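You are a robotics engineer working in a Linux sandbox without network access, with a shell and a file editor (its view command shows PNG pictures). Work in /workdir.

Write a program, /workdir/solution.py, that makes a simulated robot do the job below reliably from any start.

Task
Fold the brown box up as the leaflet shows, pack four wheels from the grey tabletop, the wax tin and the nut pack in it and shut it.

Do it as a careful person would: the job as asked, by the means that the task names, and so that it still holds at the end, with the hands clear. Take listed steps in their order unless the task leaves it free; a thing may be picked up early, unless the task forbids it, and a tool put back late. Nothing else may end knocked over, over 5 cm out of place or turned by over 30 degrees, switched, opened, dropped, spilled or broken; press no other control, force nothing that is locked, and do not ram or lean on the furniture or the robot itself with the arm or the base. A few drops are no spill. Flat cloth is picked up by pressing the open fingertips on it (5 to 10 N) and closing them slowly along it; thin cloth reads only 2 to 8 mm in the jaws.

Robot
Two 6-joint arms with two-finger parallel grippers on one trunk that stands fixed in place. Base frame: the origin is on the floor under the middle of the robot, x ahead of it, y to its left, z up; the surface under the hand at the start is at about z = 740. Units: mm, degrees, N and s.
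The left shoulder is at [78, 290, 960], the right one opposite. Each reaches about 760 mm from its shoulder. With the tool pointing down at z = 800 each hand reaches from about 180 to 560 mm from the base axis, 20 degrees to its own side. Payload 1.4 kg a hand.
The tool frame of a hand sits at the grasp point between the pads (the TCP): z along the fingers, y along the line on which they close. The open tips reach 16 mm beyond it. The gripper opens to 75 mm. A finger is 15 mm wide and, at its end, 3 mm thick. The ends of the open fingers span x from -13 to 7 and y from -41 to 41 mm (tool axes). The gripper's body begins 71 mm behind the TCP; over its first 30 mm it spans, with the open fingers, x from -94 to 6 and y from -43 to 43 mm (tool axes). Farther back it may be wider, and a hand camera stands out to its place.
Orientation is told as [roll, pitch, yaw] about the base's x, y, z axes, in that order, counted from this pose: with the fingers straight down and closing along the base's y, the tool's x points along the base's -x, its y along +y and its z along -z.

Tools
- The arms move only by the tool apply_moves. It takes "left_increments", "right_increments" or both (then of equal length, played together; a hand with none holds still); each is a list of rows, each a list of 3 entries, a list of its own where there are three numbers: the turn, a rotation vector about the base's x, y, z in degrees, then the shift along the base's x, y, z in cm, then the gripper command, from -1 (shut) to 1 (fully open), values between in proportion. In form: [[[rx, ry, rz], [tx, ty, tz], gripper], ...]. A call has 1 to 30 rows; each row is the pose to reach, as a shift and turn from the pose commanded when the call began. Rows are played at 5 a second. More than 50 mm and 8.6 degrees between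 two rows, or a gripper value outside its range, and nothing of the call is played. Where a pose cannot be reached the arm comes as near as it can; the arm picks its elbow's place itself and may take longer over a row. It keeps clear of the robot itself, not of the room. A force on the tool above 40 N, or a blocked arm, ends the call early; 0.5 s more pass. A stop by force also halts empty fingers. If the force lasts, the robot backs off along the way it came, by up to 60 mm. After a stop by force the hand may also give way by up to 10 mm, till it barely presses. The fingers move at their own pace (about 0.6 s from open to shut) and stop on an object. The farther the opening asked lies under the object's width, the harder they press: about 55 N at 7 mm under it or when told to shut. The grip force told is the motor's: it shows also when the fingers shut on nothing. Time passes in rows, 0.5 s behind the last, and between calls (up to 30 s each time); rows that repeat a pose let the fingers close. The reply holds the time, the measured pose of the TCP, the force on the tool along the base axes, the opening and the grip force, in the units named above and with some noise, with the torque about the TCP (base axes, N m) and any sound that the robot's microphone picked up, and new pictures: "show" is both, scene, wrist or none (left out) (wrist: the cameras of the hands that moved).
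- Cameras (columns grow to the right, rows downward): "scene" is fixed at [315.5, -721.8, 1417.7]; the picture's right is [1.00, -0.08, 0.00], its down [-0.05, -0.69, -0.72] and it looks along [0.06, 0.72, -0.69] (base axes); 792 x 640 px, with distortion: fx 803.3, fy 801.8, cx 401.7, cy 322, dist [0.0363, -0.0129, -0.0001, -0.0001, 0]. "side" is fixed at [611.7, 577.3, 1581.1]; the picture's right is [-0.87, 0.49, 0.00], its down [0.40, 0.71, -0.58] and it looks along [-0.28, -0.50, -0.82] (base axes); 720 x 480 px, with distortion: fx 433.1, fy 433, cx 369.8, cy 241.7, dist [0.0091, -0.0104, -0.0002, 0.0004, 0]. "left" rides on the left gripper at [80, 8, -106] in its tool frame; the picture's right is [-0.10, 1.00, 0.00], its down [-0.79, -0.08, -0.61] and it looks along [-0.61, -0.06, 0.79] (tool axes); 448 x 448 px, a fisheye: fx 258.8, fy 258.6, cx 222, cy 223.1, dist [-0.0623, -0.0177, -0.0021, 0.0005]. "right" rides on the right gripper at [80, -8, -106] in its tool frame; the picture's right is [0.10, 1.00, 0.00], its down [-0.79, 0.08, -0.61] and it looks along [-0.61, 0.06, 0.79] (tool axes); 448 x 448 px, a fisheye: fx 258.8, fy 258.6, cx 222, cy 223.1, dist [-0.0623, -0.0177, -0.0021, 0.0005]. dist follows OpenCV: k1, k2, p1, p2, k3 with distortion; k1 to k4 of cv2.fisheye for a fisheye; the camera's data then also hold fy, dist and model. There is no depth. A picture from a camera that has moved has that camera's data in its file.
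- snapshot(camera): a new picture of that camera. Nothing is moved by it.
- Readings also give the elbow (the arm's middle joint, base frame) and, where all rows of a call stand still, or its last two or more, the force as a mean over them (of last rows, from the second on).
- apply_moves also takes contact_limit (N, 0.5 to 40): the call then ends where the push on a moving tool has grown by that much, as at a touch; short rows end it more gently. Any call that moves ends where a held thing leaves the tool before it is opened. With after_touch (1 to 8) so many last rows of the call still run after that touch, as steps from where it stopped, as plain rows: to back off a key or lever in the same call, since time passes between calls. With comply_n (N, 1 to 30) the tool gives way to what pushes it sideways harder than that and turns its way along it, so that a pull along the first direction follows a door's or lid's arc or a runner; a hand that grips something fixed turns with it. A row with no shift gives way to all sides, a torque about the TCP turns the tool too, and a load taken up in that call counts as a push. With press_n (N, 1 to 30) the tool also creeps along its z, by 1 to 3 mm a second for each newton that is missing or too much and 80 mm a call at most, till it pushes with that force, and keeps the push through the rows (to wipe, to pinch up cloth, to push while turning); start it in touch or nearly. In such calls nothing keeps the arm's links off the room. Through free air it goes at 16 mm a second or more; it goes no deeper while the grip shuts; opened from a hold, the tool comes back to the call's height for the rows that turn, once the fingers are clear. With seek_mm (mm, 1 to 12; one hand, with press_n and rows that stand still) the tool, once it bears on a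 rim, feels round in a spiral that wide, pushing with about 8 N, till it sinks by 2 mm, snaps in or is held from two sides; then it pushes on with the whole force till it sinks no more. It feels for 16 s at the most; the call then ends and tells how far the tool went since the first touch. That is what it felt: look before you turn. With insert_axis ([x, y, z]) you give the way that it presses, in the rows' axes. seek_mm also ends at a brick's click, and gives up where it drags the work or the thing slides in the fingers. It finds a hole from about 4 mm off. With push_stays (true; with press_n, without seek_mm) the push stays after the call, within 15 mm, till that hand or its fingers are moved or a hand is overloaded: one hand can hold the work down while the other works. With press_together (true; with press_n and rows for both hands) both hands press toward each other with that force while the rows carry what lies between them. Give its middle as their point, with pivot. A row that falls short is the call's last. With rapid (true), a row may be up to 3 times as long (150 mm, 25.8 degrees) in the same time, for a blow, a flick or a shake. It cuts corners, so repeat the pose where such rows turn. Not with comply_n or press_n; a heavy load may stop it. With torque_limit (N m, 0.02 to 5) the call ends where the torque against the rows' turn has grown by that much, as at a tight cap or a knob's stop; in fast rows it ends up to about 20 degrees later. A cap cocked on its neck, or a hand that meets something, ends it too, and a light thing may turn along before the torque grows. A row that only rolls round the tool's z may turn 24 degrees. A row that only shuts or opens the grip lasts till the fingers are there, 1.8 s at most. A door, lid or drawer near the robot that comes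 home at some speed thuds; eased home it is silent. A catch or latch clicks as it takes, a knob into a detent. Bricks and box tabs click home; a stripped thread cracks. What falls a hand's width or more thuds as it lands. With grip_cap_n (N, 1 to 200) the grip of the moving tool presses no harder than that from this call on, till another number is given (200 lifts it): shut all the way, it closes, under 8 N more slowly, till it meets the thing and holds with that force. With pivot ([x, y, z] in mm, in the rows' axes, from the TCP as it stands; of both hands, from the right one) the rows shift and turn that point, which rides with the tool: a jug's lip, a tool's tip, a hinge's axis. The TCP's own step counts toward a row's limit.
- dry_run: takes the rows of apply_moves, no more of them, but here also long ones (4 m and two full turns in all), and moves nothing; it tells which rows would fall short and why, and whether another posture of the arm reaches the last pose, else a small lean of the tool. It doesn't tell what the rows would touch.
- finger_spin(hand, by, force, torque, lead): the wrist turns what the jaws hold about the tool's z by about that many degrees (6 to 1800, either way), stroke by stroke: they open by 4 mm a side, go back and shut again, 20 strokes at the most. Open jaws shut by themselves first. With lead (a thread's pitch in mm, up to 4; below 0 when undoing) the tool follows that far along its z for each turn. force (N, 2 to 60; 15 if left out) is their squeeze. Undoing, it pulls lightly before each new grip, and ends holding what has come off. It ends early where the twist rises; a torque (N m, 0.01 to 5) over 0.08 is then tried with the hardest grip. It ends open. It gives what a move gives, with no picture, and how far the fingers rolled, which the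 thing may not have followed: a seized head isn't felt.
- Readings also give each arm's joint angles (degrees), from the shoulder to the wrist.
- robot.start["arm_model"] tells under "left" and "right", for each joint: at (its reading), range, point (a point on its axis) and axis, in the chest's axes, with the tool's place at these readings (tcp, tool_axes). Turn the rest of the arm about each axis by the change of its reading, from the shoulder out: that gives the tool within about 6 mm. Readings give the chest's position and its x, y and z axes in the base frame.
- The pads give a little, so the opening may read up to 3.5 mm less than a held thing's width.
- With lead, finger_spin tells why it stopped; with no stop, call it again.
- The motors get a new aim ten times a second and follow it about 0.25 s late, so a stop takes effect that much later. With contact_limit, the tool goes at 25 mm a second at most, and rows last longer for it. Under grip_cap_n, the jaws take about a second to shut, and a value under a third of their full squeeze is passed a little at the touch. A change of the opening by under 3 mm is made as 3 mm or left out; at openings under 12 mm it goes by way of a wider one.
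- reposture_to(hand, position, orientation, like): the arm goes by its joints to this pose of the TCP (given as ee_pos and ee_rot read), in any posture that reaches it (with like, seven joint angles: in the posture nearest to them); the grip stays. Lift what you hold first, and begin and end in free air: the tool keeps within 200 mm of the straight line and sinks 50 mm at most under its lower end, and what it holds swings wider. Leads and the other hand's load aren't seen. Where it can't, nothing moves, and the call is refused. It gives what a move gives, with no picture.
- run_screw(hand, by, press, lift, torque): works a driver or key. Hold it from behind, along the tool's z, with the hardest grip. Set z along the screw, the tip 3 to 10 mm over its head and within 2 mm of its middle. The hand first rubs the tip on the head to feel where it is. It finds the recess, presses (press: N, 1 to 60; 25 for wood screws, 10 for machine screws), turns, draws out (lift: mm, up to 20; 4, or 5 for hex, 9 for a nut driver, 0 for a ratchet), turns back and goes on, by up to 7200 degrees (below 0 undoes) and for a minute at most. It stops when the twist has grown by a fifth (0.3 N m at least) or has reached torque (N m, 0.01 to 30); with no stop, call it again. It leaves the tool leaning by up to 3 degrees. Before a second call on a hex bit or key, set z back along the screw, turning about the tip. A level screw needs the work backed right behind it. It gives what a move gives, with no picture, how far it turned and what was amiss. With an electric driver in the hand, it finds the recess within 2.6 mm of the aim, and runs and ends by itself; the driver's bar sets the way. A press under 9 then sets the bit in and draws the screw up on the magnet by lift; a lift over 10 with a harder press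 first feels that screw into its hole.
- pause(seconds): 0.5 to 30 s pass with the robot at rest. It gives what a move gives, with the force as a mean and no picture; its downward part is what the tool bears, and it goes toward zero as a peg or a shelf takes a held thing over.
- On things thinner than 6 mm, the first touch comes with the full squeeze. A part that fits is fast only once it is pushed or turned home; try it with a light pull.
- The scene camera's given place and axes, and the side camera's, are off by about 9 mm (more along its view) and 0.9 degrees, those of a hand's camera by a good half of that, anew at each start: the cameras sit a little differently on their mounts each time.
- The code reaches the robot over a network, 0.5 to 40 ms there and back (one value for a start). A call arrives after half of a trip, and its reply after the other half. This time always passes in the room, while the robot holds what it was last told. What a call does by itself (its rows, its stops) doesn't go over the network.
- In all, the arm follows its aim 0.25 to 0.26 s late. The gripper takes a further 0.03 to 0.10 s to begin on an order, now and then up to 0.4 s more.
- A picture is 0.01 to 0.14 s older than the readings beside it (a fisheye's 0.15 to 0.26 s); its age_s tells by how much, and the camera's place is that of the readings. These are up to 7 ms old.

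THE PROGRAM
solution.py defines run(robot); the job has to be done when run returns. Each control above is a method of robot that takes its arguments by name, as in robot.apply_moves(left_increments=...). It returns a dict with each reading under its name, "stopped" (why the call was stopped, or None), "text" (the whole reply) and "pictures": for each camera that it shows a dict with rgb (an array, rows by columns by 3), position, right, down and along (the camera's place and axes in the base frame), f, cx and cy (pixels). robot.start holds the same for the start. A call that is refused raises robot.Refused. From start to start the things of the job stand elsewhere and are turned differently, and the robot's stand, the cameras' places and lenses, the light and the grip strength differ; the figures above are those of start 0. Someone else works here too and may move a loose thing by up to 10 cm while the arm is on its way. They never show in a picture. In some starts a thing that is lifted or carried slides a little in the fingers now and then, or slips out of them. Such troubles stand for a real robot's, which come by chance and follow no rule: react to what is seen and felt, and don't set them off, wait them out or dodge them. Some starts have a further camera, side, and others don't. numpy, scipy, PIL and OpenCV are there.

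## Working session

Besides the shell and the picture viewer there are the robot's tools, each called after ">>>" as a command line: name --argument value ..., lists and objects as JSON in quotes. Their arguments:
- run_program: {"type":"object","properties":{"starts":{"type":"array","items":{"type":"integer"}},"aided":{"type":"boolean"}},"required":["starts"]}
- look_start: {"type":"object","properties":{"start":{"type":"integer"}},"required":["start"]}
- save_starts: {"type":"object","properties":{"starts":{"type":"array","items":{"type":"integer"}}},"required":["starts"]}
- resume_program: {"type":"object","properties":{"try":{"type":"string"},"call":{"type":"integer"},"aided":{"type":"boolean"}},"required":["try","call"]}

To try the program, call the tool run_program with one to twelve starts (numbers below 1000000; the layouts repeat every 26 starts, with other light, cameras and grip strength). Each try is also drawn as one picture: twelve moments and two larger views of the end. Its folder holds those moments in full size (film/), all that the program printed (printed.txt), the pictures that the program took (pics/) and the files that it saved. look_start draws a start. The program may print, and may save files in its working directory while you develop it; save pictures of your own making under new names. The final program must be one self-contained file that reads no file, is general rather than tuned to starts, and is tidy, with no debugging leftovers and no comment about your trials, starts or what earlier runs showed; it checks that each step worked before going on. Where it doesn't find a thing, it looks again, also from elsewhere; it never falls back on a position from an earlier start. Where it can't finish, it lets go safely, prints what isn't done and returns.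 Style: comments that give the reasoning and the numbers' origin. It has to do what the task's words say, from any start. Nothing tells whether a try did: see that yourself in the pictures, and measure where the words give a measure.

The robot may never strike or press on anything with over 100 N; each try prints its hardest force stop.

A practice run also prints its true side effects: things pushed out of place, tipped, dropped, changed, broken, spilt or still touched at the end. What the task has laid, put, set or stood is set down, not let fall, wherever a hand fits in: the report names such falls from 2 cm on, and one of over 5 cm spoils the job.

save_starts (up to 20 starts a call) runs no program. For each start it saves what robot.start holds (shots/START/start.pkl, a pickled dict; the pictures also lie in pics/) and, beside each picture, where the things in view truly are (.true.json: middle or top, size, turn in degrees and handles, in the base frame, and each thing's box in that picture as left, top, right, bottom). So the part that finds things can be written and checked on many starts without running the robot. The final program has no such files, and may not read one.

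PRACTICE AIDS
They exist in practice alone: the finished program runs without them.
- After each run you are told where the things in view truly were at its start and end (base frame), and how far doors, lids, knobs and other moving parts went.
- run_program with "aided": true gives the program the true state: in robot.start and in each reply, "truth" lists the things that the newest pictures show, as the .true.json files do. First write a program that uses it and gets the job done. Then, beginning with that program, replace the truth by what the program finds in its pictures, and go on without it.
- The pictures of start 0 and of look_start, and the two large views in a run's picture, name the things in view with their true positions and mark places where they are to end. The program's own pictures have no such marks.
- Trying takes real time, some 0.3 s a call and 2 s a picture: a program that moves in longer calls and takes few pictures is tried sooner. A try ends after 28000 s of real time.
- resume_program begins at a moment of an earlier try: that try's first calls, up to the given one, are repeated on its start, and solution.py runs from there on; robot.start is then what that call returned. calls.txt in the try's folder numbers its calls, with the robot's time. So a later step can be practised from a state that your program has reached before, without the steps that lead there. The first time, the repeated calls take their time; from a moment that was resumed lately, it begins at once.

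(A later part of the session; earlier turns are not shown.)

```bash
cd /workdir && cat src/a_geom.py src/b_see.py
```

```text
import copy
from typing import NamedTuple

import cv2
import numpy as np
from scipy.ndimage import map_coordinates
from scipy.spatial.distance import cdist
from scipy.spatial.transform import Rotation

A = np.array
X, Y, Z = np.eye(3)
TABLE = 740.0                               # height of the tabletop, from the robot's description
SIGN = {"left": 1, "right": -1}             # the side of the base's y on which each arm stands
OTHER = {"left": "right", "right": "left"}
DOWN = np.diag([-1.0, 1.0, -1.0])           # tool axes at roll = pitch = yaw = 0


class Unfinished(Exception):
    """A step could not be done; the text says which."""


# ---------------------------------------------------------------- geometry (mm, degrees)

def turn(vector):
    return cv2.Rodrigues(np.radians(A(vector, float)))[0]


def turn_vector(matrix):
    return np.degrees(cv2.Rodrigues(np.ascontiguousarray(matrix))[0].ravel())


def unit(vectors):
    vectors = A(vectors, float)
    return vectors / (np.linalg.norm(vectors, axis=-1, keepdims=True) + 1e-12)


def sin(angle):
    return np.sin(np.radians(angle))


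def cos(angle):
    return np.cos(np.radians(angle))


def rows_dot(a, b):
    return (a * b).sum(-1)


# ---------------------------------------------------------------- the arm
# Link sizes and ranges are those of robot.start["arm_model"], without its joint that never moves.

JOINT_RANGE = A([[-148, 173], [-88, 118], [2, 175], [-88, 88], [2, 178], [-118, 118]], float)
JOINT_STIFFNESS = A([80, 80, 80, 10, 10, 10], float)        # N m / rad, measured by leaning on the table
JOINT_LAG = A([0.17, 0.70, 0.42, 0.28, 0.35, 0.33])         # degrees by which friction stops a joint short
WRIST_TO_TCP = A([44.0, 0.0, 166.3])


def forward(hand, q):
    """TCP, tool axes, and a point and the axis of each joint."""
    s = SIGN[hand]
    points = A([[60, 0, 960], [80, 0, 960], [80, 0, 1224], [325, 0, 1284], [325, 0, 1210], [325, 0, 1210]]) + 300 * s * Y
    axes = A([-s * Z, Y, Y, Y, s * X, s * Z])
    tcp = points[5] + DOWN @ WRIST_TO_TCP
    rot, shift = np.eye(3), np.zeros(3)
    for i, angle in enumerate(q - A([0, 0, 90, 90, 90, 0])):
        points[i], axes[i] = rot @ points[i] + shift, rot @ axes[i]
        step = turn(axes[i] * angle)
        rot, shift = step @ rot, step @ (shift - points[i]) + points[i]
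    return rot @ tcp + shift, rot @ DOWN, points, axes


def inverse(hand, tcp, rot):
    """Joint angles (elbow up) for a tool pose, or None beyond the arm's length."""
    s = SIGN[hand]
    wrist = tcp - rot @ WRIST_TO_TCP - [60, 300 * s, 960]
    heading = np.arctan2(wrist[1], wrist[0])
    outward = A([np.cos(heading), np.sin(heading), 0])
    across = np.cross(Z, outward)
    along = rot[:, 2]
    pitch = np.arctan2(-along[2], along @ outward)
    link = np.cos(pitch) * outward - np.sin(pitch) * Z
    r, h = (wrist - 74 * link) @ outward - 20, (wrist - 74 * link)[2]
    upper, fore, span = 264.0, np.hypot(245, 60), np.hypot(r, h)
    if not 30 < span < upper + fore:
        return None
    rise = np.arctan2(h, r) + np.arccos((upper ** 2 + span ** 2 - fore ** 2) / (2 * upper * span))
    slope = np.arctan2(h - upper * np.sin(rise), r - upper * np.cos(rise)) - np.arctan2(60, 245)
    unrolled = np.cross(across, link)
    roll = np.arctan2(np.cross(unrolled, rot[:, 0]) @ along, unrolled @ rot[:, 0])
    sideways = np.arcsin(np.clip(along @ across, -1, 1))
    return np.degrees([-s * heading, np.pi / 2 - rise, rise - slope, pitch + slope, np.pi / 2 + s * sideways, -s * roll])


def joint_margin(q):
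    return -99.0 if q is None else min((q - JOINT_RANGE[:, 0]).min(), (JOINT_RANGE[:, 1] - q).min())


def read_pose(reply, hand):
    roll, pitch, yaw = reply[hand + "_ee_rot"]
    return A(reply[hand + "_ee_pos"], float), turn(yaw * Z) @ turn(pitch * Y) @ turn(roll * X) @ DOWN


def read_joints(reply, hand):
    return np.delete(A(reply[hand + "_joint angles"], float), 2)


# ---------------------------------------------------------------- the blank
# Box frame: origin under the middle of the floor panel, x toward the lid, y to the left, z up.
# The outlines were measured on pictures of the flat blank. Creases lie at half the card's thickness.

CARD = 3.0
HALF_X, HALF_Y, WALL = 81.5, 111.5, 50.0    # floor creases, and the height of a wall above its crease


class Panel:
    def __init__(self, parent, pivot, axis, outline):
        self.parent, self.pivot, self.axis = parent, A([*pivot, CARD / 2]), A(axis, float)
        corners = A(outline, float)
        if cv2.contourArea(corners.astype(np.float32), oriented=True) < 0:
            corners = corners[::-1]
        edges = unit(np.roll(corners, -1, 0) - corners)
        self.corners = corners
        self.normals = np.stack([edges[:, 1], -edges[:, 0]], 1)
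        self.limits = rows_dot(self.normals, corners)


def make_panels():
    def mirrored(half):
        return half + [(x, -y) for x, y in half[::-1]]

    panels = {
        "floor": Panel(None, (0, 0), Z, mirrored([(-81.5, 111.5), (81.5, 111.5)])),
        "front wall": Panel("floor", (-81.5, 0), Y, mirrored([(-131.5, 111.5), (-81.5, 111.5)])),
        "wall top": Panel("front wall", (-131.5, 0), Y, mirrored([(-138, 108.7), (-131.5, 109)])),
        "inner wall": Panel("wall top", (-138, 0), Y, mirrored([(-185.8, 105), (-138, 108.7)])),
        "back wall": Panel("floor", (81.5, 0), -Y, mirrored([(81.5, 111.5), (131.3, 111.5)])),
        "lid": Panel("back wall", (131.3, 0), -Y, mirrored([(131.3, 108.3), (285, 108.3)])),
        "lid flap": Panel("lid", (285, 0), -Y, mirrored([(285, 103.2), (325.3, 91)])),
    }
    for side, s in SIGN.items():
        wall = side + " side"
        for name, parent, pivot, axis, outline in (
            (wall, "floor", (0, 111.5), s * X, [(-78.5, 111.5), (-78.5, 161), (78.5, 161), (78.5, 111.5)]),
            (side + " front ear", wall, (-78.5, 0), Y, [(-78.5, 114.3), (-139, 114.3), (-139, 149), (-119, 159), (-78.5, 159)]),
            (side + " back ear", wall, (78.5, 0), -Y, [(78.5, 114.3), (134.2, 114.3), (134.2, 149), (114.2, 159), (78.5, 159)]),
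            (side + " lid wing", "lid", (0, 107), s * X,
             [(137.5, 108.3), (144, 122.5), (153, 132), (181, 148.3), (262, 148.3), (277.5, 108.3)]),
        ):
            panels[name] = Panel(parent, A(pivot) * [1, s], axis, A(outline) * [1, s])
    return panels


PANELS = make_panels()
NAMES = list(PANELS)
CREASES = NAMES[1:]                         # each panel but the floor hangs on one crease, named after it


def panel_frames(angles, rot=np.eye(3), origin=np.zeros(3)):
    """For each panel the rotation and shift that take its place in the flat blank to its folded place."""
    frames = {"floor": (rot, origin)}
    for name in CREASES:
        panel = PANELS[name]
        rot, shift = frames[panel.parent]
        fold = turn(panel.axis * angles.get(name, 0.0))
        frames[name] = (rot @ fold, rot @ (panel.pivot - fold @ panel.pivot) + shift)
    return frames


def moved_by():
    """[panel, crease]: whether folding that crease moves that panel."""
    table = np.zeros((len(NAMES), len(CREASES)), bool)
    for i, name in enumerate(NAMES):
        while name != "floor":
            table[i, CREASES.index(name)] = True
            name = PANELS[name].parent
    return table


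def outline_samples(spacing=6):
    """Rows of panel number, x, y and outward normal along all outlines, clear of the corners."""
    samples = []
    for i, panel in enumerate(PANELS.values()):
        for a, b, normal in zip(panel.corners, np.roll(panel.corners, -1, 0), panel.normals):
            length = np.linalg.norm(b - a) - 4
            count = int(round(length / spacing))
            samples += [[i, *(a + unit(b - a) * (2 + length * (k + 0.5) / count)), *normal] for k in range(count)]
    return A(samples)


def cut_edges(samples):
    """Which samples lie on a cut edge; beyond the others the card goes on across a crease."""
    beyond, cut = samples[:, 1:3] + samples[:, 3:5], np.ones(len(samples), bool)
    for name in CREASES:
        for own, other in ((name, PANELS[name].parent), (PANELS[name].parent, name)):
            cut &= (samples[:, 0] != NAMES.index(own)) | (beyond @ PANELS[other].normals.T > PANELS[other].limits).any(1)
    return cut


MOVED_BY = moved_by()
OUTLINE = outline_samples()
IS_CUT = cut_edges(OUTLINE)


def rim_points(frames):
    """Points along the edges of all panels."""
    return np.vstack([np.insert(OUTLINE[OUTLINE[:, 0] == i, 1:3], 2, CARD / 2, axis=1) @ frames[name][0].T + frames[name][1]
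                      for i, name in enumerate(NAMES)])


def first_hit(frames, eye, points):
    """The panel that the ray from the eye through each point meets first (-1: none), and how far behind the point."""
    nearest, which = np.full(len(points), np.inf), np.full(len(points), -1)
    for i, (name, panel) in enumerate(PANELS.items()):
        rot, shift = frames[name]
        start, rays = (eye - shift) @ rot, (points - eye) @ rot
        for face in (0, CARD):
            reach = (face - start[2]) / np.where(np.abs(rays[:, 2]) < 1e-9, 1e-9, rays[:, 2])
            spot = start[:2] + rays[:, :2] * reach[:, None]
            hit = (reach > 0) & (reach < nearest) & (spot @ panel.normals.T <= panel.limits + 0.3).all(1)
            nearest[hit], which[hit] = reach[hit], i
    return which, (nearest - 1) * np.linalg.norm(points - eye, axis=1)


# ---------------------------------------------------------------- pictures

FINGERTIP = A([6.7, 1.4, 15.7])     # a finger's corner on the camera's side, in tool axes; y from its pad
CARD_WARMTH = 0.46                  # log(red / blue) of the card, more than the grey table's in every light


def project(picture, points):
    """Pixels of points given in the camera's axes."""
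    k, (x, y, z) = picture["dist"], np.moveaxis(points, -1, 0)
    if picture["model"] == "fisheye":
        r = np.hypot(x, y) + 1e-9
        angle = np.arctan2(r, z)
        t = np.minimum(angle ** 2, 2.0)
        scale = angle * (1 + t * (k[0] + t * (k[1] + t * (k[2] + t * k[3])))) / r
    else:
        z = np.maximum(z, 1)
        t = np.minimum((x ** 2 + y ** 2) / z ** 2, 2.0)
        scale = (1 + t * (k[0] + t * (k[1] + t * k[4]))) / z
    return np.stack([picture["f"] * x * scale + picture["cx"], picture["fy"] * y * scale + picture["cy"]], -1)


def given_pose(picture):
    u, _, v = np.linalg.svd(A([picture["right"], picture["down"], picture["along"]], float).T)
    return A(picture["position"], float), u @ v


def sample(image, pixels):
    return map_coordinates(image, [pixels[..., 1], pixels[..., 0]], order=1, mode="nearest")


def hand_spheres(opening):
    """The hand as balls (x, y, z, radius in tool axes): fingers, body, camera boom, wrist."""
    balls = []
    for s in (1, -1):
        for z, back, thick in ((11, -9, 3.5), (2, -13, 4), (-8, -24, 5), (-20, -36, 7.5), (-34, -54, 10), (-52, -72, 13)):
            for x in np.linspace(7 - thick, back, 2 + int(-back / thick / 1.5)):
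                balls.append([x, s * (opening / 2 + thick - 2), z, thick + 1])
    balls += [[x, y, -80, 20] for x in (-12, -44, -76) for y in (-32, 0, 32)]
    balls += [[-44, 0, z, 38] for z in (-110, -140, -170)]
    balls += [[x, 0, -118, 10] for x in (5, 25, 45, 65)] + [[88, 0, -114, 20]]
    return A(balls, float)


def arm_spheres(hand, q, opening):
    """The hand, the wrist motors and the two long links as balls in the base frame."""
    tcp, rot, points, axes = forward(hand, q)
    balls = hand_spheres(opening)
    balls[:, :3] = balls[:, :3] @ rot.T + tcp
    links = [[*(points[5] + axes[4] * SIGN[hand] * reach), 38] for reach in (30, 60)]
    for a, b, radius in ((1, 2, 50), (2, 3, 50), (3, 5, 45)):
        links += [[*p, radius] for p in np.linspace(points[a], points[b], 3 if a == 3 else 8)]
    return np.vstack([balls, links])


def behind_balls(eye, points, balls, margin):
    """Which points the balls hide from the eye."""
    rays, offsets = unit(points - eye), balls[:, :3] - eye
    along = rays @ offsets.T
    near = rows_dot(offsets, offsets) - along ** 2 < (balls[:, 3] + margin) ** 2
    return (near & (along > 0) & (along < np.linalg.norm(points - eye, axis=1)[:, None])).any(1)


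class View:
    """One picture, with the readings taken beside it and its colours balanced on the grey table."""

    def __init__(self, name, reply):
        self.name, self.picture = name, reply["pictures"][name]
        self.joints = {hand: read_joints(reply, hand) for hand in SIGN}
        self.opening = {hand: reply[hand + "_opening"] for hand in SIGN}
        self.eye, self.axes = given_pose(self.picture)
        self.rgb = cv2.GaussianBlur(self.picture["rgb"].astype(np.float32), (0, 0), 0.7)
        if name in SIGN:
            tcp, rot = read_pose(reply, name)
            exact = inverse(name, tcp, rot)         # finer than the joint readings' tenth of a degree
            if exact is not None and np.abs(exact - self.joints[name]).max() < 1:
                self.joints[name] = exact
            self.mount = (self.eye - tcp) @ rot, rot.T @ self.axes

    def pixels(self, points):
        return project(self.picture, (points - self.eye) @ self.axes)

    def inside(self, points):
        """Which points fall well inside the picture (a fisheye's image circle ends at about 235 px)."""
        pixels, (height, width) = self.pixels(points), self.rgb.shape[:2]
        ok = (pixels > 4).all(-1) & (pixels < [width - 5, height - 5]).all(-1) & ((points - self.eye) @ self.axes[:, 2] > 5)
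        if self.name in SIGN:
            ok &= np.linalg.norm(pixels - [self.picture["cx"], self.picture["cy"]], axis=-1) < 228
        return ok

    def colours(self, points):
        pixels = self.pixels(points)
        return np.stack([sample(self.rgb[..., i], pixels) for i in range(3)], -1)

    def table_colour(self):
        """The commonest nearly grey colour in front of the robot, or None if the table hardly shows."""
        grid = np.stack(np.meshgrid(np.arange(200, 640, 8), np.arange(-440, 300, 8), [TABLE]), -1).reshape(-1, 3)
        colours = self.colours(grid[self.inside(grid)]) + 1
        warmth, green = np.log(colours[:, 0] / colours[:, 2]), np.log(colours[:, 1] / colours[:, 2])
        grey = (warmth > -0.25) & (warmth < 0.33) & (np.abs(green - warmth / 2) < 0.12) & (colours.mean(1) > 75)
        return np.median(colours[grey], 0) if grey.sum() > 150 else None

    def balance(self, table):
        self.rgb = self.rgb / table.astype(np.float32)      # the lit table is now (1, 1, 1)
        self.light = self.rgb.mean(2)
        self.warmth = np.log((self.rgb[..., 0] + 0.03) / (self.rgb[..., 2] + 0.03))
        self.brown = self.rgb[..., 0] - self.rgb[..., 2]
        self.log_rgb = np.log(self.rgb + 0.05)


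def table_grid(step):
    """Places on the table, as far as things may lie on it."""
    return np.stack(np.meshgrid(np.arange(150, 820, step), np.arange(-580, 560, step), [TABLE], indexing="ij"), -1)[:, :, 0]


MAP_STEP = 4.0
TABLE_MAP = table_grid(MAP_STEP)
< truncated lines 340-455 >
...))

    def correct(self, slopes, misses, spread):
        """The plain Kalman step for measurements that miss their prediction by so much, unless that is over 5 sigma."""
        weight = np.linalg.inv(slopes @ self.cov @ slopes.T + spread ** 2 * np.eye(len(misses)))
        if misses @ weight @ misses < 25:
            gain = self.cov @ slopes.T @ weight
            self.x += gain @ misses
            self.cov -= gain @ slopes @ self.cov

    # ----- measuring

    def camera_slopes(self, view, points, directions, with_arm=True):
        """How far each point's pixel moves along its direction with each error of the camera and its arm.

        Also returns how far it moves with the point itself."""
        pixels = view.pixels(points)
        pull = np.stack([rows_dot(view.pixels(points + 0.1 * axis) - pixels, directions) / 0.1 for axis in np.eye(3)], 1)
        slopes = np.zeros((len(points), len(self.x)))
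        slopes[:, AT[view.name]] = -np.c_[pull @ view.axes, np.radians(np.cross(points - view.eye, pull) @ view.axes)]
        if view.name in SIGN and with_arm:
            _, _, pivots, axes = forward(view.name, view.joints[view.name] + self.joint_error(view.name))
            swing = -np.radians(rows_dot(np.cross(points[:, None] - pivots, pull[:, None]), axes))
            slopes[:, AT[view.name + " offset"]] = slopes[:, AT[view.name + " flex"]] = swing
        return slopes, pull

    def measure_fingertips(self, view):
        """Find the two dark fingertips against a bright ground: they fix the camera on its mount."""
        hand, step = view.name, 0.25
        tcp, rot, _, _ = forward(hand, view.joints[hand] + self.joint_error(hand))
        across, along = np.meshgrid(np.arange(-12, 12, step), np.arange(14, -18, -step))
        tips, found = [], []
        for s in (1, -1):
            tip = (FINGERTIP + Y * view.opening[hand] / 2) * [1, s, 1]
            patch = (tip + across[..., None] * Y + along[..., None] * Z) @ rot.T + tcp
            light = sample(view.light, view.pixels(patch))
            ground, finger = np.median(light[:40]), np.percentile(light[-20:], 15)
            _, labels, boxes, _ = cv2.connectedComponentsWithStats((light < (ground + finger) / 2).astype(np.uint8))
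            dark = labels == 1 + np.argmax(np.bincount(labels[-1], minlength=len(boxes) + 1)[1:])
            widths = dark.sum(1) * step
            top = np.argmax(widths >= 1.5)
            # A fingertip is about 5 mm wide 4 mm behind its end; anything else has dark ground behind it.
            if ground < 1.8 * finger or not 4 < top < len(widths) - 20 or not 2.5 < widths[top + 16] < 8:
                return False
            tips.append(rot @ tip + tcp)
            found.append(view.pixels(patch[top:top + 6][dark[top:top + 6]].mean(0) + 0.7 * rot[:, 2]))
        points = np.repeat(tips, 2, 0)
        slopes, _ = self.camera_slopes(view, points, np.tile(np.eye(2), (2, 1)), with_arm=False)
        self.correct(slopes, (A(found) - view.pixels(A(tips))).ravel(), 0.7)
        self.place_camera(view)
        return True

    def outline(self, view, frames, cuts=False):
        """Visible samples of the box's outline against the table, or else of all cut edges that stand free of
        what is behind them: panel numbers, points, and in the picture their tangents (px per mm) and normals."""
        panel = OUTLINE[:, 0].astype(int)
        rots, shifts = (A([frames[name][i] for name in NAMES])[panel] for i in (0, 1))
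        upper = rows_dot(view.eye - shifts, rots[:, :, 2]) > CARD / 2       # the cut edge is dark: take the face's rim
        points = rows_dot(rots, np.c_[OUTLINE[:, 1:3], upper * CARD][:, None]) + shifts
        normals = rows_dot(rots[:, :, :2], OUTLINE[:, None, 3:5])
        tangents = np.cross(rots[:, :, 2], normals)
        outward = unit(np.cross(tangents, points - view.eye))
        facing = rows_dot(outward, normals)
        outward *= np.sign(facing)[:, None]
        behind, depth = first_hit(frames, view.eye, points + 4.5 * outward)
        if cuts:
            keep = IS_CUT & (depth > 6) & (first_hit(frames, view.eye, points)[1] > -4)
        else:
            keep = (np.abs(facing) > 0.15) & (behind < 0) & (first_hit(frames, view.eye, points - 1.5 * outward)[0] == panel)
        keep &= view.inside(points)
        keep[keep] = ~self.hidden(view, points[keep])
        panel, points, tangents, outward = panel[keep], points[keep], tangents[keep], outward[keep]
        pixels = view.pixels(points)
        along, away = view.pixels(points + tangents) - pixels, view.pixels(points + outward) - pixels
        return panel, points, along, unit(away - unit(along) * rows_dot(away, unit(along))[:, None])

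    def box_slopes(self, view, frames, panel, points, directions):
        slopes, pull = self.camera_slopes(view, points, directions)
        slopes[:, AT["box"]] = np.c_[pull, np.radians(np.cross(points - frames["floor"][1], pull))]
        pivots = A([frames[name][0] @ PANELS[name].pivot + frames[name][1] for name in CREASES])
        axes = A([frames[name][0] @ PANELS[name].axis for name in CREASES])
        swing = np.radians(rows_dot(np.cross(points[:, None] - pivots, pull[:, None]), axes))
        slopes[:, AT["creases"]] = swing * MOVED_BY[panel]
        return slopes

    @staticmethod
    def find_edges(view, pixels, normals, reach):
        """Along each normal, the place within reach where brown card gives way to grey table."""
        steps = np.arange(-reach.max() - 4, reach.max() + 4.1, 0.5)
        track = pixels[:, None] + normals[:, None] * steps[:, None]
        brown, warmth, light = (sample(image, track) for image in (view.brown, view.warmth, view.light))
        drop = brown[:, 6:-10] - brown[:, 10:-6]
        beyond_is_table = (warmth[:, 16:] < CARD_WARMTH / 2) & (light[:, 16:] > 0.45)
        plausible = beyond_is_table & (warmth[:, 2:-14] > CARD_WARMTH / 2) & (np.abs(steps[8:-8]) <= reach[:, None])
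        best = np.argmax(drop * plausible * (1 - 0.4 * np.abs(steps[8:-8]) / reach[:, None]), 1).clip(1, drop.shape[1] - 2)
        each = np.arange(len(pixels))
        before, peak, after = (drop[each, best + k] for k in (-1, 0, 1))
        between = np.clip((after - before) / (2 * np.maximum(2 * peak - before - after, 1e-6)), -1, 1)
        return steps[8:-8][best] + 0.5 * between, plausible[each, best] & (peak > 0.05)

    def fit(self, views):
        """Fit the outline to these views, coarse to fine. Returns the share of it that was found in the best one."""
        prior, prior_weight, cov = self.x.copy(), np.linalg.inv(self.cov), self.cov
        for blur in (12, 8, 5, 3, 2, 1.2, 1, 1):
            frames, weight, pull, shares = self.frames(), prior_weight.copy(), prior_weight @ (prior - self.x), [0]
            for view in views:
                self.place_camera(view)
                panel, points, _, normals = self.outline(view, frames)
                if len(points) < 25:
                    continue
                slopes = self.box_slopes(view, frames, panel, points, normals)
                spread = np.sqrt(rows_dot(slopes @ cov, slopes))
                misses, found = self.find_edges(view, view.pixels(points), normals, np.clip(3 * spread + blur, 2.5, 36))
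                # Neighbouring samples err alike, so each counts as if it were good to 1.5 px only.
                trust = found / (1.5 * blur) ** 2 / (1 + misses ** 2 / (blur ** 2 + spread ** 2))
                weight += slopes.T @ (slopes * trust[:, None])
                pull += slopes.T @ (misses * trust)
                shares.append(np.mean(found & (np.abs(misses) < 1.5)))
            cov = np.linalg.inv(weight)
            self.x = self.x + cov @ pull
        self.cov = (cov + cov.T) / 2
        for view in views:
            self.place_camera(view)
        return max(shares)

    # ----- searching, for changes too large for the fit

    def card_map(self, view):
        """For each place on the map: 1 where the view shows card that way, -1 bare table, 0 something else."""
        points = TABLE_MAP.reshape(-1, 3)
        visible = view.inside(points)
        visible[visible] = ~self.hidden(view, points[visible])
        pixels = view.pixels(points)
        card = np.clip((sample(view.warmth, pixels) - 0.32) / 0.1, -1, 1)      # the card's shadow reaches 0.25, card 0.4 and more
        light = sample(view.light, pixels)
        visible &= light > np.where(card > 0, 0.25, 0.5)        # card in shade is dark, but so are the arms and tyres
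        return (card * visible).reshape(TABLE_MAP.shape[:2]).astype(np.float32)

    def seek(self, views, maps, distance, angle):
        """Slide and turn the box over the maps, and put it where it covers most card and least table."""
        middle, yaw, rim = self.box()[1], self.x[YAW], int(distance / MAP_STEP)
        turns = np.arange(-angle, angle + 1, 3)
        cover = A([sum(cv2.matchTemplate(np.pad(card, rim), silhouette(self.angles(), turn((yaw + more) * Z), middle, view.eye), cv2.TM_CCORR)
                       for view, card in zip(views, maps)) for more in turns])
        k, i, j = np.unravel_index(cover.argmax(), cover.shape)
        nearby = cover[np.abs(turns) <= 3, rim - 2:rim + 3, rim - 2:rim + 3]
        if cover.max() > nearby.max() + 30 * len(views):        # 30 map cells: one long edge off by 2 mm
            self.assume_box(middle[0] + (i - rim) * MAP_STEP, middle[1] + (j - rim) * MAP_STEP, yaw + turns[k], 22, 4)

    def support(self, view, card, angles):
        """How well a view bears out these crease angles: up to 1 for each sample of a cut edge that shows as a step
        in colour (15 % tells one from grain and flutes), as much less for each that doesn't, and a tenth for each map cell."""
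        _, points, along, normals = self.outline(view, panel_frames(angles, *self.box()), cuts=True)
        patches = (view.pixels(points)[:, None, None] + normals[:, None, None] * np.arange(-2.5, 2.6)[:, None, None]
                   + along[:, None, None] * A([[-2.5], [0], [2.5]]))
        colours = np.stack([sample(view.log_rgb[..., i], patches) for i in range(3)], -1).mean(2)
        step = np.linalg.norm(colours[:, 2:] - colours[:, :-2], axis=-1).max(1, initial=1e-6)
        edges = np.clip(np.log2(step / 0.15), -1, 1) * np.minimum(np.linalg.norm(along, axis=1), 1)
        return edges.sum() + 0.1 * (card * silhouette(angles, *self.box(), view.eye)).sum()

    def scan(self, views, maps, name):
        """The angle of a crease that suits the views best. Chance edges are worth some 10, so another angle
        must be better than the one believed by that much, and by twice that if it is far from it."""
        angles, candidates = self.angles(), np.arange(-3, 100, 3.0)
        support = A([sum(self.support(view, card, {**angles, name: angle}) for view, card in zip(views, maps)) for angle in candidates])
        return candidates[np.argmax(support - np.interp(np.abs(candidates - angles[name]), [0, 12, 60], [0, 10, 20]))]

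    def track(self, views, creases=(), distance=130, angle=30):
        """Find the box, and the angles of these creases, in new views. Nothing is changed unless it is found:
        a right fit meets over 70 % of the outline in the best view, a wrong one under 60 %."""
        maps, found = [self.card_map(view) for view in views], copy.deepcopy(self)
        found.seek(views, maps, distance, angle)
        trial = copy.deepcopy(found)
        share = trial.fit(views)
        for name in creases:
            scanned = trial.scan(views, maps, name)
            trial.assume_crease(name, scanned, 2)
            found.assume_crease(name, scanned, 2)
        if creases:
            trial, share = found, found.fit(views)
        if share > 0.65:
            self.x, self.cov = trial.x, trial.cov
        return share > 0.65


# ---------------------------------------------------------------- the things to be packed

class Kind(NamedTuple):
    hand: str           # the arm on whose side these things lie
    count: int
    size: tuple         # length, width, height
    mark: tuple         # length, width and depth of its coloured part, which is at the top
    least: tuple        # that colour: at least these logarithms of red / green, green / blue,
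    most: tuple         # and at most these


KINDS = {"wheel": Kind("left", 4, (57, 57, 27), (51, 51, 0), (0.5, -9), (9, -0.15)),
         "wax tin": Kind("right", 1, (45, 45, 26), (45, 45, 4), (-0.1, 0.65), (0.6, 9)),
         "nut pack": Kind("right", 1, (52, 36, 22), (52, 36, 22), (-9, 0.15), (-0.3, 9))}


class Thing(NamedTuple):
    name: str
    place: np.ndarray   # the middle of its underside
    yaw: float          # of its length
    doubt: float        # how far off the place may be

    def rim(self):
        """Points round its upper edge."""
        length, width, height = KINDS[self.name].size
        ring = A([[cos(a), sin(a), 0] for a in range(0, 360, 15)])
        if length != width:
            ring /= np.abs(ring).max(1, keepdims=True)
        return self.place + height * Z + ring * [length / 2, width / 2, 0] @ turn(self.yaw * Z).T


def find_things(view, name, base=TABLE):
    """The things of this kind that stand at that height. The coloured part is mapped onto the planes of its
    top and of its bottom; what both maps share is its ground plan, free of the sides that the camera sees."""
    kind, step = KINDS[name], 1.5
    red, green, blue = np.moveaxis(np.log(view.rgb + 0.04), -1, 0)
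    hue = np.stack([red - green, green - blue], -1)
    mask = np.minimum(hue - kind.least, kind.most - hue).min(-1) - (view.rgb.max(2) < 0.15)
    grid, plan = table_grid(step), True
    for depth in {0, kind.mark[2]}:
        points = grid + (base - TABLE + kind.size[2] - depth) * Z
        plan = plan & view.inside(points) & (sample(mask, view.pixels(points)) > 0)
    things = []
    for contour in cv2.findContours(plan.astype(np.uint8), cv2.RETR_EXTERNAL, cv2.CHAIN_APPROX_NONE)[0]:
        corners = cv2.boxPoints(cv2.minAreaRect(contour))[:, ::-1] * step + grid[0, 0, :2]
        length, width = sorted((corners[1] - corners[0], corners[2] - corners[1]), key=np.linalg.norm, reverse=True)
        misfit = np.abs(np.linalg.norm([length, width], axis=1) + step - kind.mark[:2]).max()
        if np.linalg.norm(width) > 10 and misfit < 35:
            place = A([*corners.mean(0), base])
            doubt = misfit / 2 + np.linalg.norm(place - view.eye) / 150
            things.append(Thing(name, place, np.degrees(np.arctan2(length[1], length[0])), doubt))
    return things


def merged(things):
    """Of several sightings of one thing the surest is kept."""
    kept = []
    for thing in sorted(things, key=lambda thing: thing.doubt):
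        same = [other for other in kept if other.name == thing.name]
        if len(same) < KINDS[thing.name].count and all(np.linalg.norm(other.place - thing.place) > 42 for other in same):
            kept.append(thing)
    return kept
```

```bash
cd /workdir && sed -n 115,240p src/b_see.py
```

```text
MAP_STEP = 4.0
TABLE_MAP = table_grid(MAP_STEP)


def silhouette(angles, rot, origin, eye):
    """The part of the table's map that the box covers as seen from the eye."""
    image = np.zeros(TABLE_MAP.shape[:2], np.float32)
    for name, (axes, shift) in panel_frames(angles, rot, origin).items():
        rays = np.insert(PANELS[name].corners, 2, CARD / 2, axis=1) @ axes.T + shift - eye
        ground = eye + rays * (eye[2] - TABLE) / np.maximum(-rays[:, 2:], 20)
        cv2.fillConvexPoly(image, np.round((ground - TABLE_MAP[0, 0])[:, 1::-1] / MAP_STEP * 16).astype(np.int32), 1.0, shift=4)
    return image


# ---------------------------------------------------------------- what is believed about the box and the robot

def state_layout():
    """Where each unknown sits in the state, and its standard deviation at the start."""
    spreads = {"box": [200, 200, 1.0, 0.1, 0.1, 40], "creases": [0.2] * len(CREASES),
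               "scene": [6, 6, 9, 0.7, 0.7, 0.7], "side": [6, 6, 9, 0.7, 0.7, 0.7]}
    for hand in SIGN:
        spreads[hand + " offset"] = [0.8, 1.0, 1.0, 2.5, 2.5, 3.5]          # constant errors of the joint readings
        spreads[hand + " flex"] = [0.12, 0.18, 0.18, 0.3, 0.3, 0.3]         # their share that changes with posture
        spreads[hand] = [3.5, 3.5, 3.5, 0.5, 0.5, 0.5]                      # the camera on its mount
    ends = np.cumsum([len(spread) for spread in spreads.values()])
    slices = {name: slice(end - len(spread), end) for (name, spread), end in zip(spreads.items(), ends)}
    return slices, np.concatenate(list(spreads.values()))


AT, FIRST_SPREAD = state_layout()
YAW = AT["box"].stop - 1
POSE = [0, 1, YAW]                  # where the box's x, y and yaw sit in the state


class Belief:
    """A Kalman filter over the box's pose, its crease angles, and the errors of arms and cameras.

    The hands are up to 6 degrees from where they are read, which is far too much for 3 mm card.
    Fitting the blank's outline in the hands' pictures measures those errors along with the box.
    """

    def __init__(self):
        self.x = np.zeros(len(FIRST_SPREAD))
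        self.cov = np.diag(FIRST_SPREAD ** 2)
        self.table_colours, self.last_joints = {}, {}

    # ----- reading the state

    def box(self):
        x, y, z, roll, pitch, yaw = self.x[AT["box"]]
        return turn([roll, pitch, 0]) @ turn(yaw * Z), A([x, y, TABLE + z])

    def angles(self):
        return dict(zip(CREASES, self.x[AT["creases"]]))

    def frames(self):
        return panel_frames(self.angles(), *self.box())

    def joint_error(self, hand):
        return self.x[AT[hand + " offset"]] + self.x[AT[hand + " flex"]]

    def place_camera(self, view):
        """Set the view's eye and axes to where its camera is believed to be."""
        error = self.x[AT[view.name]]
        if view.name in SIGN:
            tcp, rot, _, _ = forward(view.name, view.joints[view.name] + self.joint_error(view.name))
            eye, axes = tcp + rot @ view.mount[0], rot @ view.mount[1]
        else:
            eye, axes = given_pose(view.picture)
        view.eye, view.axes = eye + axes @ error[:3], axes @ turn(error[3:])

    def view(self, name, reply):
        view = View(name, reply)
        self.place_camera(view)
        table = view.table_colour()
        if table is not None:
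            self.table_colours[name] = table
        view.balance(self.table_colours.get(name, np.full(3, 120.0)))
        return view

    def hidden(self, view, points):
        """Which points the arms hide."""
        hidden = np.zeros(len(points), bool)
        for hand in SIGN:
            balls = arm_spheres(hand, view.joints[hand] + self.joint_error(hand), view.opening[hand])
            if hand == view.name:
                hidden |= behind_balls(view.eye, points, balls[np.linalg.norm(balls[:, :3] - view.eye, axis=1) > 75], 3)
            else:
                hidden |= behind_balls(view.eye, points, balls, 10)
        return hidden

    # ----- changing the state

    def assume(self, index, value, spread):
        """Forget what was known about one unknown."""
        self.x[index] = value
        self.cov[index, :] = self.cov[:, index] = 0
        self.cov[index, index] = spread ** 2

    def assume_crease(self, name, angle, spread):
        self.assume(AT["creases"].start + CREASES.index(name), angle, spread)

    def assume_box(self, x, y, yaw, distance, angle):
        for index, value, spread in zip(POSE, (x, y, yaw), (distance, distance, angle)):
            self.assume(index, value, spread)

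    def box_may_have_moved(self, distance, angle):
        self.cov[POSE, POSE] += A([distance, distance, angle]) ** 2

    def arm_has_moved(self, hand, joints):
        """The flex is forgotten over about 40 degrees of joint travel."""
        kept = np.exp(-np.linalg.norm(joints - self.last_joints.get(hand, joints)) / 40) * 0.97
        self.last_joints[hand] = joints
        part = AT[hand + " flex"]
        self.x[part] *= kept
        self.cov[part, :] *= kept
        self.cov[:, part] *= kept
        self.cov[part, part] += np.diag(FIRST_SPREAD[part] ** 2 * (1 - kept ** 2))

    def correct(self, slopes, misses, spread):
        """The plain Kalman step for measurements that miss their prediction by so much, unless that is over 5 sigma."""
        weight = np.linalg.inv(slopes @ self.cov @ slopes.T + spread ** 2 * np.eye(len(misses)))
        if misses @ weight @ misses < 25:
            gain = self.cov @ slopes.T @ weight
```

```bash
cd /workdir && cat src/c_move.py src/d_work.py
```

```text
# ---------------------------------------------------------------- moving the hands

class Aim:
    """Where a hand is truly to be: a point of the tool at a place, pushing with a force (N) there."""

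    def __init__(self, place, rot, opening, point=(0, 0, 0), push=(0, 0, 0)):
        self.place, self.rot, self.opening = A(place, float), rot, opening
        self.point, self.push = A(point, float), A(push, float)

    @property
    def tcp(self):
        return self.place - self.rot @ self.point

    def but(self, shift=(0, 0, 0), **changes):
        fields = dict(place=self.place + shift, rot=self.rot, opening=self.opening, point=self.point, push=self.push)
        return Aim(**{**fields, **changes})

    def turned(self, vector, centre):
        swing = turn(vector)
        return self.but(place=centre + swing @ (self.place - centre), rot=swing @ self.rot)

    def toward(self, goal, share):
        start = self.tcp + self.rot @ goal.point
        return Aim(start + share * (goal.place - start), turn(share * turn_vector(goal.rot @ self.rot.T)) @ self.rot,
                   self.opening + share * (goal.opening - self.opening), goal.point, self.push + share * (goal.push - self.push))


class Arm:
    """Turns true aims into commands: undoes the reading error, and leads by friction and by the push wanted."""

    def __init__(self, hand, belief, reply):
        self.hand, self.belief = hand, belief
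        self.restart(reply, reply[hand + "_opening"])

    def restart(self, reply, opening):
        """At the start and after a stop the robot's command is where the arm stands."""
        self.command = read_pose(reply, self.hand)
        self.joints, self.lead = read_joints(reply, self.hand), np.zeros(6)
        self.aim = Aim(*self.true_pose(reply), opening)

    def true_pose(self, reply):
        joints = inverse(self.hand, *read_pose(reply, self.hand))
        joints = read_joints(reply, self.hand) if joints is None else joints
        return forward(self.hand, joints + self.belief.joint_error(self.hand))[:2]

    def joints_for(self, aim):
        joints = inverse(self.hand, aim.tcp, aim.rot)
        if joint_margin(joints) < -6:
            raise Unfinished(f"the {self.hand} hand does not reach {aim.tcp.round()}")
        return joints - self.belief.joint_error(self.hand)

    def force_for(self, miss):
        """The push that it takes to move the aim's point so much farther against the joints' give."""
        _, _, pivots, axes = forward(self.hand, self.joints)
        levers = np.cross(axes, self.aim.place - pivots)
        return np.linalg.solve(levers.T @ (levers / JOINT_STIFFNESS[:, None]) / 1000, miss)

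    def command_for(self, aim, joints):
        self.lead = np.clip(self.lead + 4 * (joints - self.joints), -JOINT_LAG, JOINT_LAG)
        self.joints, self.aim = joints, aim
        _, _, pivots, axes = forward(self.hand, joints + self.belief.joint_error(self.hand))
        torques = rows_dot(np.cross(aim.place - pivots, aim.push), axes) / 1000
        wanted = joints + self.lead + np.degrees(torques / JOINT_STIFFNESS)
        return *forward(self.hand, np.clip(wanted, JOINT_RANGE[:, 0], JOINT_RANGE[:, 1]))[:2], aim.opening


class Hands:
    def __init__(self, robot, belief):
        self.robot, self.belief, self.reply, self.trouble = robot, belief, robot.start, None
        self.arms = {hand: Arm(hand, belief, self.reply) for hand in SIGN}
        self.stopped, self.clicks = set(), 0

    def aim(self, hand):
        return self.arms[hand].aim

    def place(self, hand, point=(0, 0, 0)):
        """Where that point of the tool truly is now."""
        tcp, rot = self.arms[hand].true_pose(self.reply)
        return tcp + rot @ A(point, float)

    def move(self, paths, speed=60, rest=0, show="none", **options):
        """Take each hand through its aims, in step, at up to speed mm/s. Returns whether nothing stopped them."""
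        aims = {hand: [self.aim(hand)] for hand in paths}
        for k in range(max(map(len, paths.values()))):
            legs = {hand: (aims[hand][-1], path[min(k, len(path) - 1)]) for hand, path in paths.items()}
            count = int(np.ceil(max(self.rows_needed(*leg, speed) for leg in legs.values())))
            for hand, (start, goal) in legs.items():
                aims[hand] += [start.toward(goal, i / count) for i in range(1, count + 1)]
        joints = {hand: [self.arms[hand].joints_for(aim) for aim in aims[hand][1:]] for hand in paths}      # all must be in reach
        rows = {hand: list(map(self.arms[hand].command_for, aims[hand][1:], joints[hand])) for hand in paths}
        return self.play({hand: rows[hand] + rows[hand][-1:] * rest for hand in paths}, show, options)

    @staticmethod
    def rows_needed(start, goal, speed):
        return max(1, np.linalg.norm(goal.tcp - start.tcp) / (speed / 5), np.linalg.norm(goal.push - start.push) / 5,
                   np.linalg.norm(turn_vector(goal.rot @ start.rot.T)) / min(7, speed / 10), abs(goal.opening - start.opening) / 25)

    def play(self, rows, show, options):
        """Send the rows, split so that no step passes 50 mm or 8.6 degrees and no call has over 30."""
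        fine, last = {hand: [] for hand in rows}, {hand: self.arms[hand].command for hand in rows}
        for k in range(len(next(iter(rows.values())))):
            steps = {hand: (rows[hand][k][0] - last[hand][0], turn_vector(rows[hand][k][1] @ last[hand][1].T)) for hand in rows}
            parts = 1 + int(max(max(np.linalg.norm(shift) / 45, np.linalg.norm(swing) / 8) for shift, swing in steps.values()))
            for hand, (shift, swing) in steps.items():
                fine[hand] += [(last[hand][0] + shift * i / parts, turn(swing * i / parts) @ last[hand][1], rows[hand][k][2])
                               for i in range(1, parts + 1)]
                last[hand] = rows[hand][k]
        total = len(next(iter(fine.values())))
        for first in range(0, total, 30):
            call = {}
            for hand in fine:
                tcp, rot = self.arms[hand].command
                call[hand + "_increments"] = [[turn_vector(r @ rot.T).tolist(), ((p - tcp) / 10).tolist(), float(np.clip(w / 37.5 - 1, -1, 1))]
                                              for p, r, w in fine[hand][first:first + 30]]
                self.arms[hand].command = fine[hand][first:first + 30][-1][:2]
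            self.reply = self.robot.apply_moves(**call, show=show if first + 30 >= total else "none", **options)
            self.clicks += str(self.reply.get("heard")).count("click")
            short = [line for line in self.reply["text"].splitlines() if "out of reach" in line]
            self.trouble = self.reply["stopped"] or "; ".join(short)
            if self.trouble:
                self.stopped = set(SIGN)
                for hand, arm in self.arms.items():
                    arm.restart(self.reply, fine[hand][first][2] if hand in fine else arm.aim.opening)
                return False
        return True

    def restate(self, hand):
        """Rows count from the robot's command, which after a stop is known only roughly. A move by the joints,
        in free air and to where the hand is meant to be anyway, sets it exactly."""
        if hand in self.stopped:
            tcp, rot = self.arms[hand].command
            angles = Rotation.from_matrix(rot @ DOWN.T).as_euler("xyz", degrees=True)
            self.reply = self.robot.reposture_to(hand=hand, position=tcp.tolist(), orientation=angles.tolist(), like=self.reply[hand + "_joint angles"])
            self.stopped.remove(hand)

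    def look(self, names):
        """New views from these cameras, taken at rest."""
        views = []
        for name in names:
            if name not in self.reply["pictures"]:
                self.reply = {**self.reply, "pictures": {**self.reply["pictures"], **self.robot.snapshot(camera=name)["pictures"]}}
            if name in SIGN:
                self.belief.arm_has_moved(name, read_joints(self.reply, name))
            views.append(self.belief.view(name, self.reply))
        return views


def tool_axes(yaw=0.0, lean=(0, 0)):
    """Fingers down and turned by yaw, then the wrist leant by so many degrees toward +x and +y."""
    return turn([-lean[1], lean[0], 0]) @ turn(yaw * Z) @ DOWN


# ---------------------------------------------------------------- small moves and looks

TIP = A([0.0, 0.0, 15.7])           # the middle between the fingers' ends, in tool axes
HOME = {"left": A([290.0, 220.0, 960.0]), "right": A([290.0, -380.0, 960.0])}
HOLD = 16.0                         # N on the floor panel; twice what it takes to fold a wall
HAND_BALLS = len(hand_spheres(0)) + 5


def steps(first, last, size=10):
    return np.linspace(first, last, 2 + int(abs(last - first) / size))[1:]


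def heading(hand, place):
    """The direction from the shoulder to that place."""
    return np.degrees(np.arctan2(place[1] - 300 * SIGN[hand], place[0] - 60))


def leaning(yaw, lean):
    """Fingers down, the wrist leant toward the camera's side, and all turned by yaw. The jaws stay level."""
    return turn(yaw * Z) @ turn(-lean * Y) @ DOWN


class Worker:
    def __init__(self, robot):
        self.belief = Belief()
        self.hands = Hands(robot, self.belief)
        self.fixed_cameras = [name for name in robot.start["pictures"] if name not in SIGN]

    def at(self, place, rot, opening, point=TIP, push=(0, 0, 0), panel="floor", angle=None, folds=()):
        """An aim given in the flat blank's coordinates, carried along by that panel (folded to that angle)."""
        angles = {**self.belief.angles(), **dict(folds), **({} if angle is None else {panel: angle})}
        axes, shift = panel_frames(angles, *self.belief.box())[panel]
        return Aim(axes @ A(place, float) + shift, axes @ rot, opening, point, axes @ A(push, float))

    def way(self, vector):
        return self.belief.box()[0] @ A(vector, float)

    def angle(self, crease):
        return self.belief.angles()[crease]

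    def opening(self, hand):
        return self.hands.reply[hand + "_opening"]

    def miss(self, hand):
        """From where the hand is to where it is meant to be."""
        aim = self.hands.aim(hand)
        return aim.place - self.hands.place(hand, aim.point)

    def tightness(self, hand, aim, obstacles=np.zeros((0, 3)), room=0):
        """How much clearance a pose lacks: to the joints' ends, a stretched elbow, the robot's base (kept clear, by
        the readings, below x = 163 and z = 850), the leaflet's corner of the table, and the obstacles. 0 if all is free."""
        joints = inverse(hand, aim.tcp, aim.rot)
        if joints is None:
            return 999
        read = joints - self.belief.joint_error(hand)
        x, _, z, radius = arm_spheres(hand, read, aim.opening)[:HAND_BALLS].T
        base = (np.maximum(x - 163, z - 850) - radius).min()
        x, y, z, _ = arm_spheres(hand, joints, aim.opening)[:HAND_BALLS].T
        leaflet = (np.maximum(np.interp(y, [30, 130, 400], [600, 550, 490]) + 0.3 * (z - TABLE) - x, 30 - y) - radius).min()
        gap = (cdist(obstacles, np.c_[x, y, z]) - radius).min(initial=room)
        return np.maximum([3 * (10 - joint_margin(read)), 52 - joints[2], 2 * (15 - base), (10 - leaflet) / 4, 3 * (room - gap)], 0).sum()

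    def go(self, hand, *aims, **options):
        self.both({hand: list(aims)}, **options)

    def both(self, paths, yielding=False, **options):
        """Card that yields or snaps through is taken for a lost load or a blow, and stops the call.
        Where that is to be expected, go on from the nearest aim."""
        first = next(iter(paths))
        for _ in range(3):
            if self.hands.move(paths, **options):
                return
            if not (yielding and self.hands.reply["stopped"]):
                break
            done = np.argmin([np.linalg.norm(aim.tcp - self.hands.place(first)) for aim in paths[first]])
            paths = {hand: path[min(done, len(path) - 1):] for hand, path in paths.items()}
        raise Unfinished("a move was stopped: " + self.hands.trouble)

    def travel(self, hand, goal, *then, height=None, **options):
        """Through free air by the joints, which never leaves the arm's reach. The way arches over the whole box,
        or else up to the height given and as much more as keeps the hand off the card."""
        card, start = rim_points(self.belief.frames()), self.hands.aim(hand)
        height = card[:, 2].max() + 70 if height is None else TABLE + height

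        def gap(aim):
            balls = hand_spheres(aim.opening)
            return (cdist(card, balls[:, :3] @ aim.rot.T + aim.tcp) - balls[:, 3]).min()

        first, last = self.hands.arms[hand].joints_for(start), self.hands.arms[hand].joints_for(goal)
        route, room = [], min(40, gap(start), gap(goal))
        for share in np.linspace(0, 1, 3 + int(np.abs(last - first).max() / 5))[1:-1]:
            tcp, rot = forward(hand, first + share * (last - first) + self.belief.joint_error(hand))[:2]
            aim = Aim(tcp, rot, start.opening + share * (goal.opening - start.opening))
            lift = max(0, min(height, *(end.tcp[2] + 2 * np.linalg.norm((tcp - end.tcp)[:2]) for end in (start, goal))) - tcp[2])
            lift += next((more for more in range(0, 130, 10) if gap(aim.but((lift + more) * Z)) >= room - 3), 0)
            while lift > 0 and joint_margin(inverse(hand, tcp + lift * Z, rot)) < 3:
                lift = max(0, lift - 5)
            route.append(aim.but(lift * Z))
        self.go(hand, *route, goal, *then, speed=200, **options)

    def draw_back(self, hand, distance=50, opening=None):
        """Take the push off, so that the fingers don't shoot ahead, then open to that width and draw back along them."""
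        aim = self.hands.aim(hand).but(push=0 * Z)
        if opening is not None:
            self.go(hand, aim, aim, aim.but(opening=opening), rest=2, yielding=True)
            aim = aim.but(opening=opening)
        self.go(hand, aim, aim.but(-distance * aim.rot[:, 2]), speed=120, yielding=True)

    def go_home(self, hand):
        if np.linalg.norm(self.hands.aim(hand).tcp - HOME[hand]) > 1:
            self.travel(hand, Aim(HOME[hand], DOWN, 75), grip_cap_n=200)
        self.hands.restate(hand)

    def withdraw(self, hand, distance=50, opening=None):
        self.draw_back(hand, distance, opening)
        self.go_home(hand)

    def let_go(self):
        """After a mishap: open a little, draw back along the fingers and go home, the right hand first."""
        for hand in ("right", "left"):
            for _ in range(3):
                try:
                    if np.linalg.norm(self.hands.aim(hand).tcp - HOME[hand]) > 30:
                        self.draw_back(hand, 60, min(75, self.opening(hand) + 20))
                    self.go_home(hand)
                    break
                except Unfinished as trouble:
                    print(f"while the {hand} hand let go, {trouble}")

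    def touch(self, hand, aim):
        """Come down on the aim's place and only then push: a blow at speed would stop the arm."""
        free = aim.but(push=0 * Z)
        self.travel(hand, free.but(70 * Z), free.but(12 * Z))
        self.go(hand, free.but(-4 * Z), speed=20)
        self.go(hand, aim.but(-Z))

    # ----- looking

    def look_from(self, hand, aim, **options):
        self.travel(hand, aim, rest=2, show="wrist", **options)
        return self.hands.look([hand])[0]

    def look_at(self, hand, target, height=170):
        """Point the fingers at the target from the shoulder's side, as near as the box and the other hand allow."""
        other, yaw = OTHER[hand], heading(hand, target)
        obstacles = np.vstack([rim_points(self.belief.frames()), arm_spheres(other, self.hands.arms[other].joints, 75)[:, :3]])
        aims = [Aim(target, leaning(yaw + more, lean), 75, (height + rise) / cos(lean) * Z)
                for rise in (0, 60, 120) for more in (0, 35, -35) for lean in (22, 8, 35)]
        return self.look_from(hand, min(aims, key=lambda aim: self.tightness(hand, aim, obstacles, 60)))

    def observe(self, hands=(), creases=()):
        """Find the box anew with the fixed cameras and with these hands, which are free; if need be from higher up
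        and farther afield. The hands look between the box's middle and the panels whose creases are to be measured."""
        panels = [self.at([*PANELS[name].corners.mean(0), 0], DOWN, 0, panel=name).place for name in creases]
        middle = self.belief.box()[1]
        target = middle + 0.7 * (np.mean(panels, 0) - middle) if panels else middle
        for height, distance, angle in ((170, 130, 30), (260, 250, 90)):
            views = self.hands.look(self.fixed_cameras)
            for hand in hands:
                views.append(self.look_at(hand, target, height))
                self.go_home(hand)
            self.belief.box_may_have_moved(8, 3)
            if self.belief.track(views, creases, distance, angle):
                return
        raise Unfinished("the box was not found again in the shape that it should have")

    def survey(self):
        """Find the flat blank, and measure each arm's errors on it in three postures."""
        self.both({hand: [Aim([330, s * 150, 980], tool_axes(-s * 20), 75)] for hand, s in SIGN.items()}, speed=150, rest=2, show="both")
        views = self.hands.look(SIGN)
        for view in views:
            self.belief.measure_fingertips(view)
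            self.go_home(view.name)
        views += self.hands.look(self.fixed_cameras)
        self.belief.assume_box(400, 0, 0, 30, 6)        # the search goes out from the middle of the table
        if not self.belief.track(views, distance=300, angle=60):
            raise Unfinished("the flat box was not found")
        for hand, s in SIGN.items():
            for place, yaw, lean in (((60, s * 20, 110), -s * 60, (0, 0)), ((50, s * 90, 90), s * 20, (0, s * 25)), ((110, s * 40, 130), 0, (-15, 0))):
                aim = self.at(place, tool_axes(yaw, lean), 75, (0, 0, 0))
                inward = -turn(heading(hand, aim.place) * Z) @ X
                aims = [aim.but(shift * inward) for shift in range(0, 300, 20)]
                view = self.look_from(hand, min(aims, key=lambda aim: self.tightness(hand, aim)))
                self.belief.measure_fingertips(view)
                self.belief.fit([view])
            self.go_home(hand)
```

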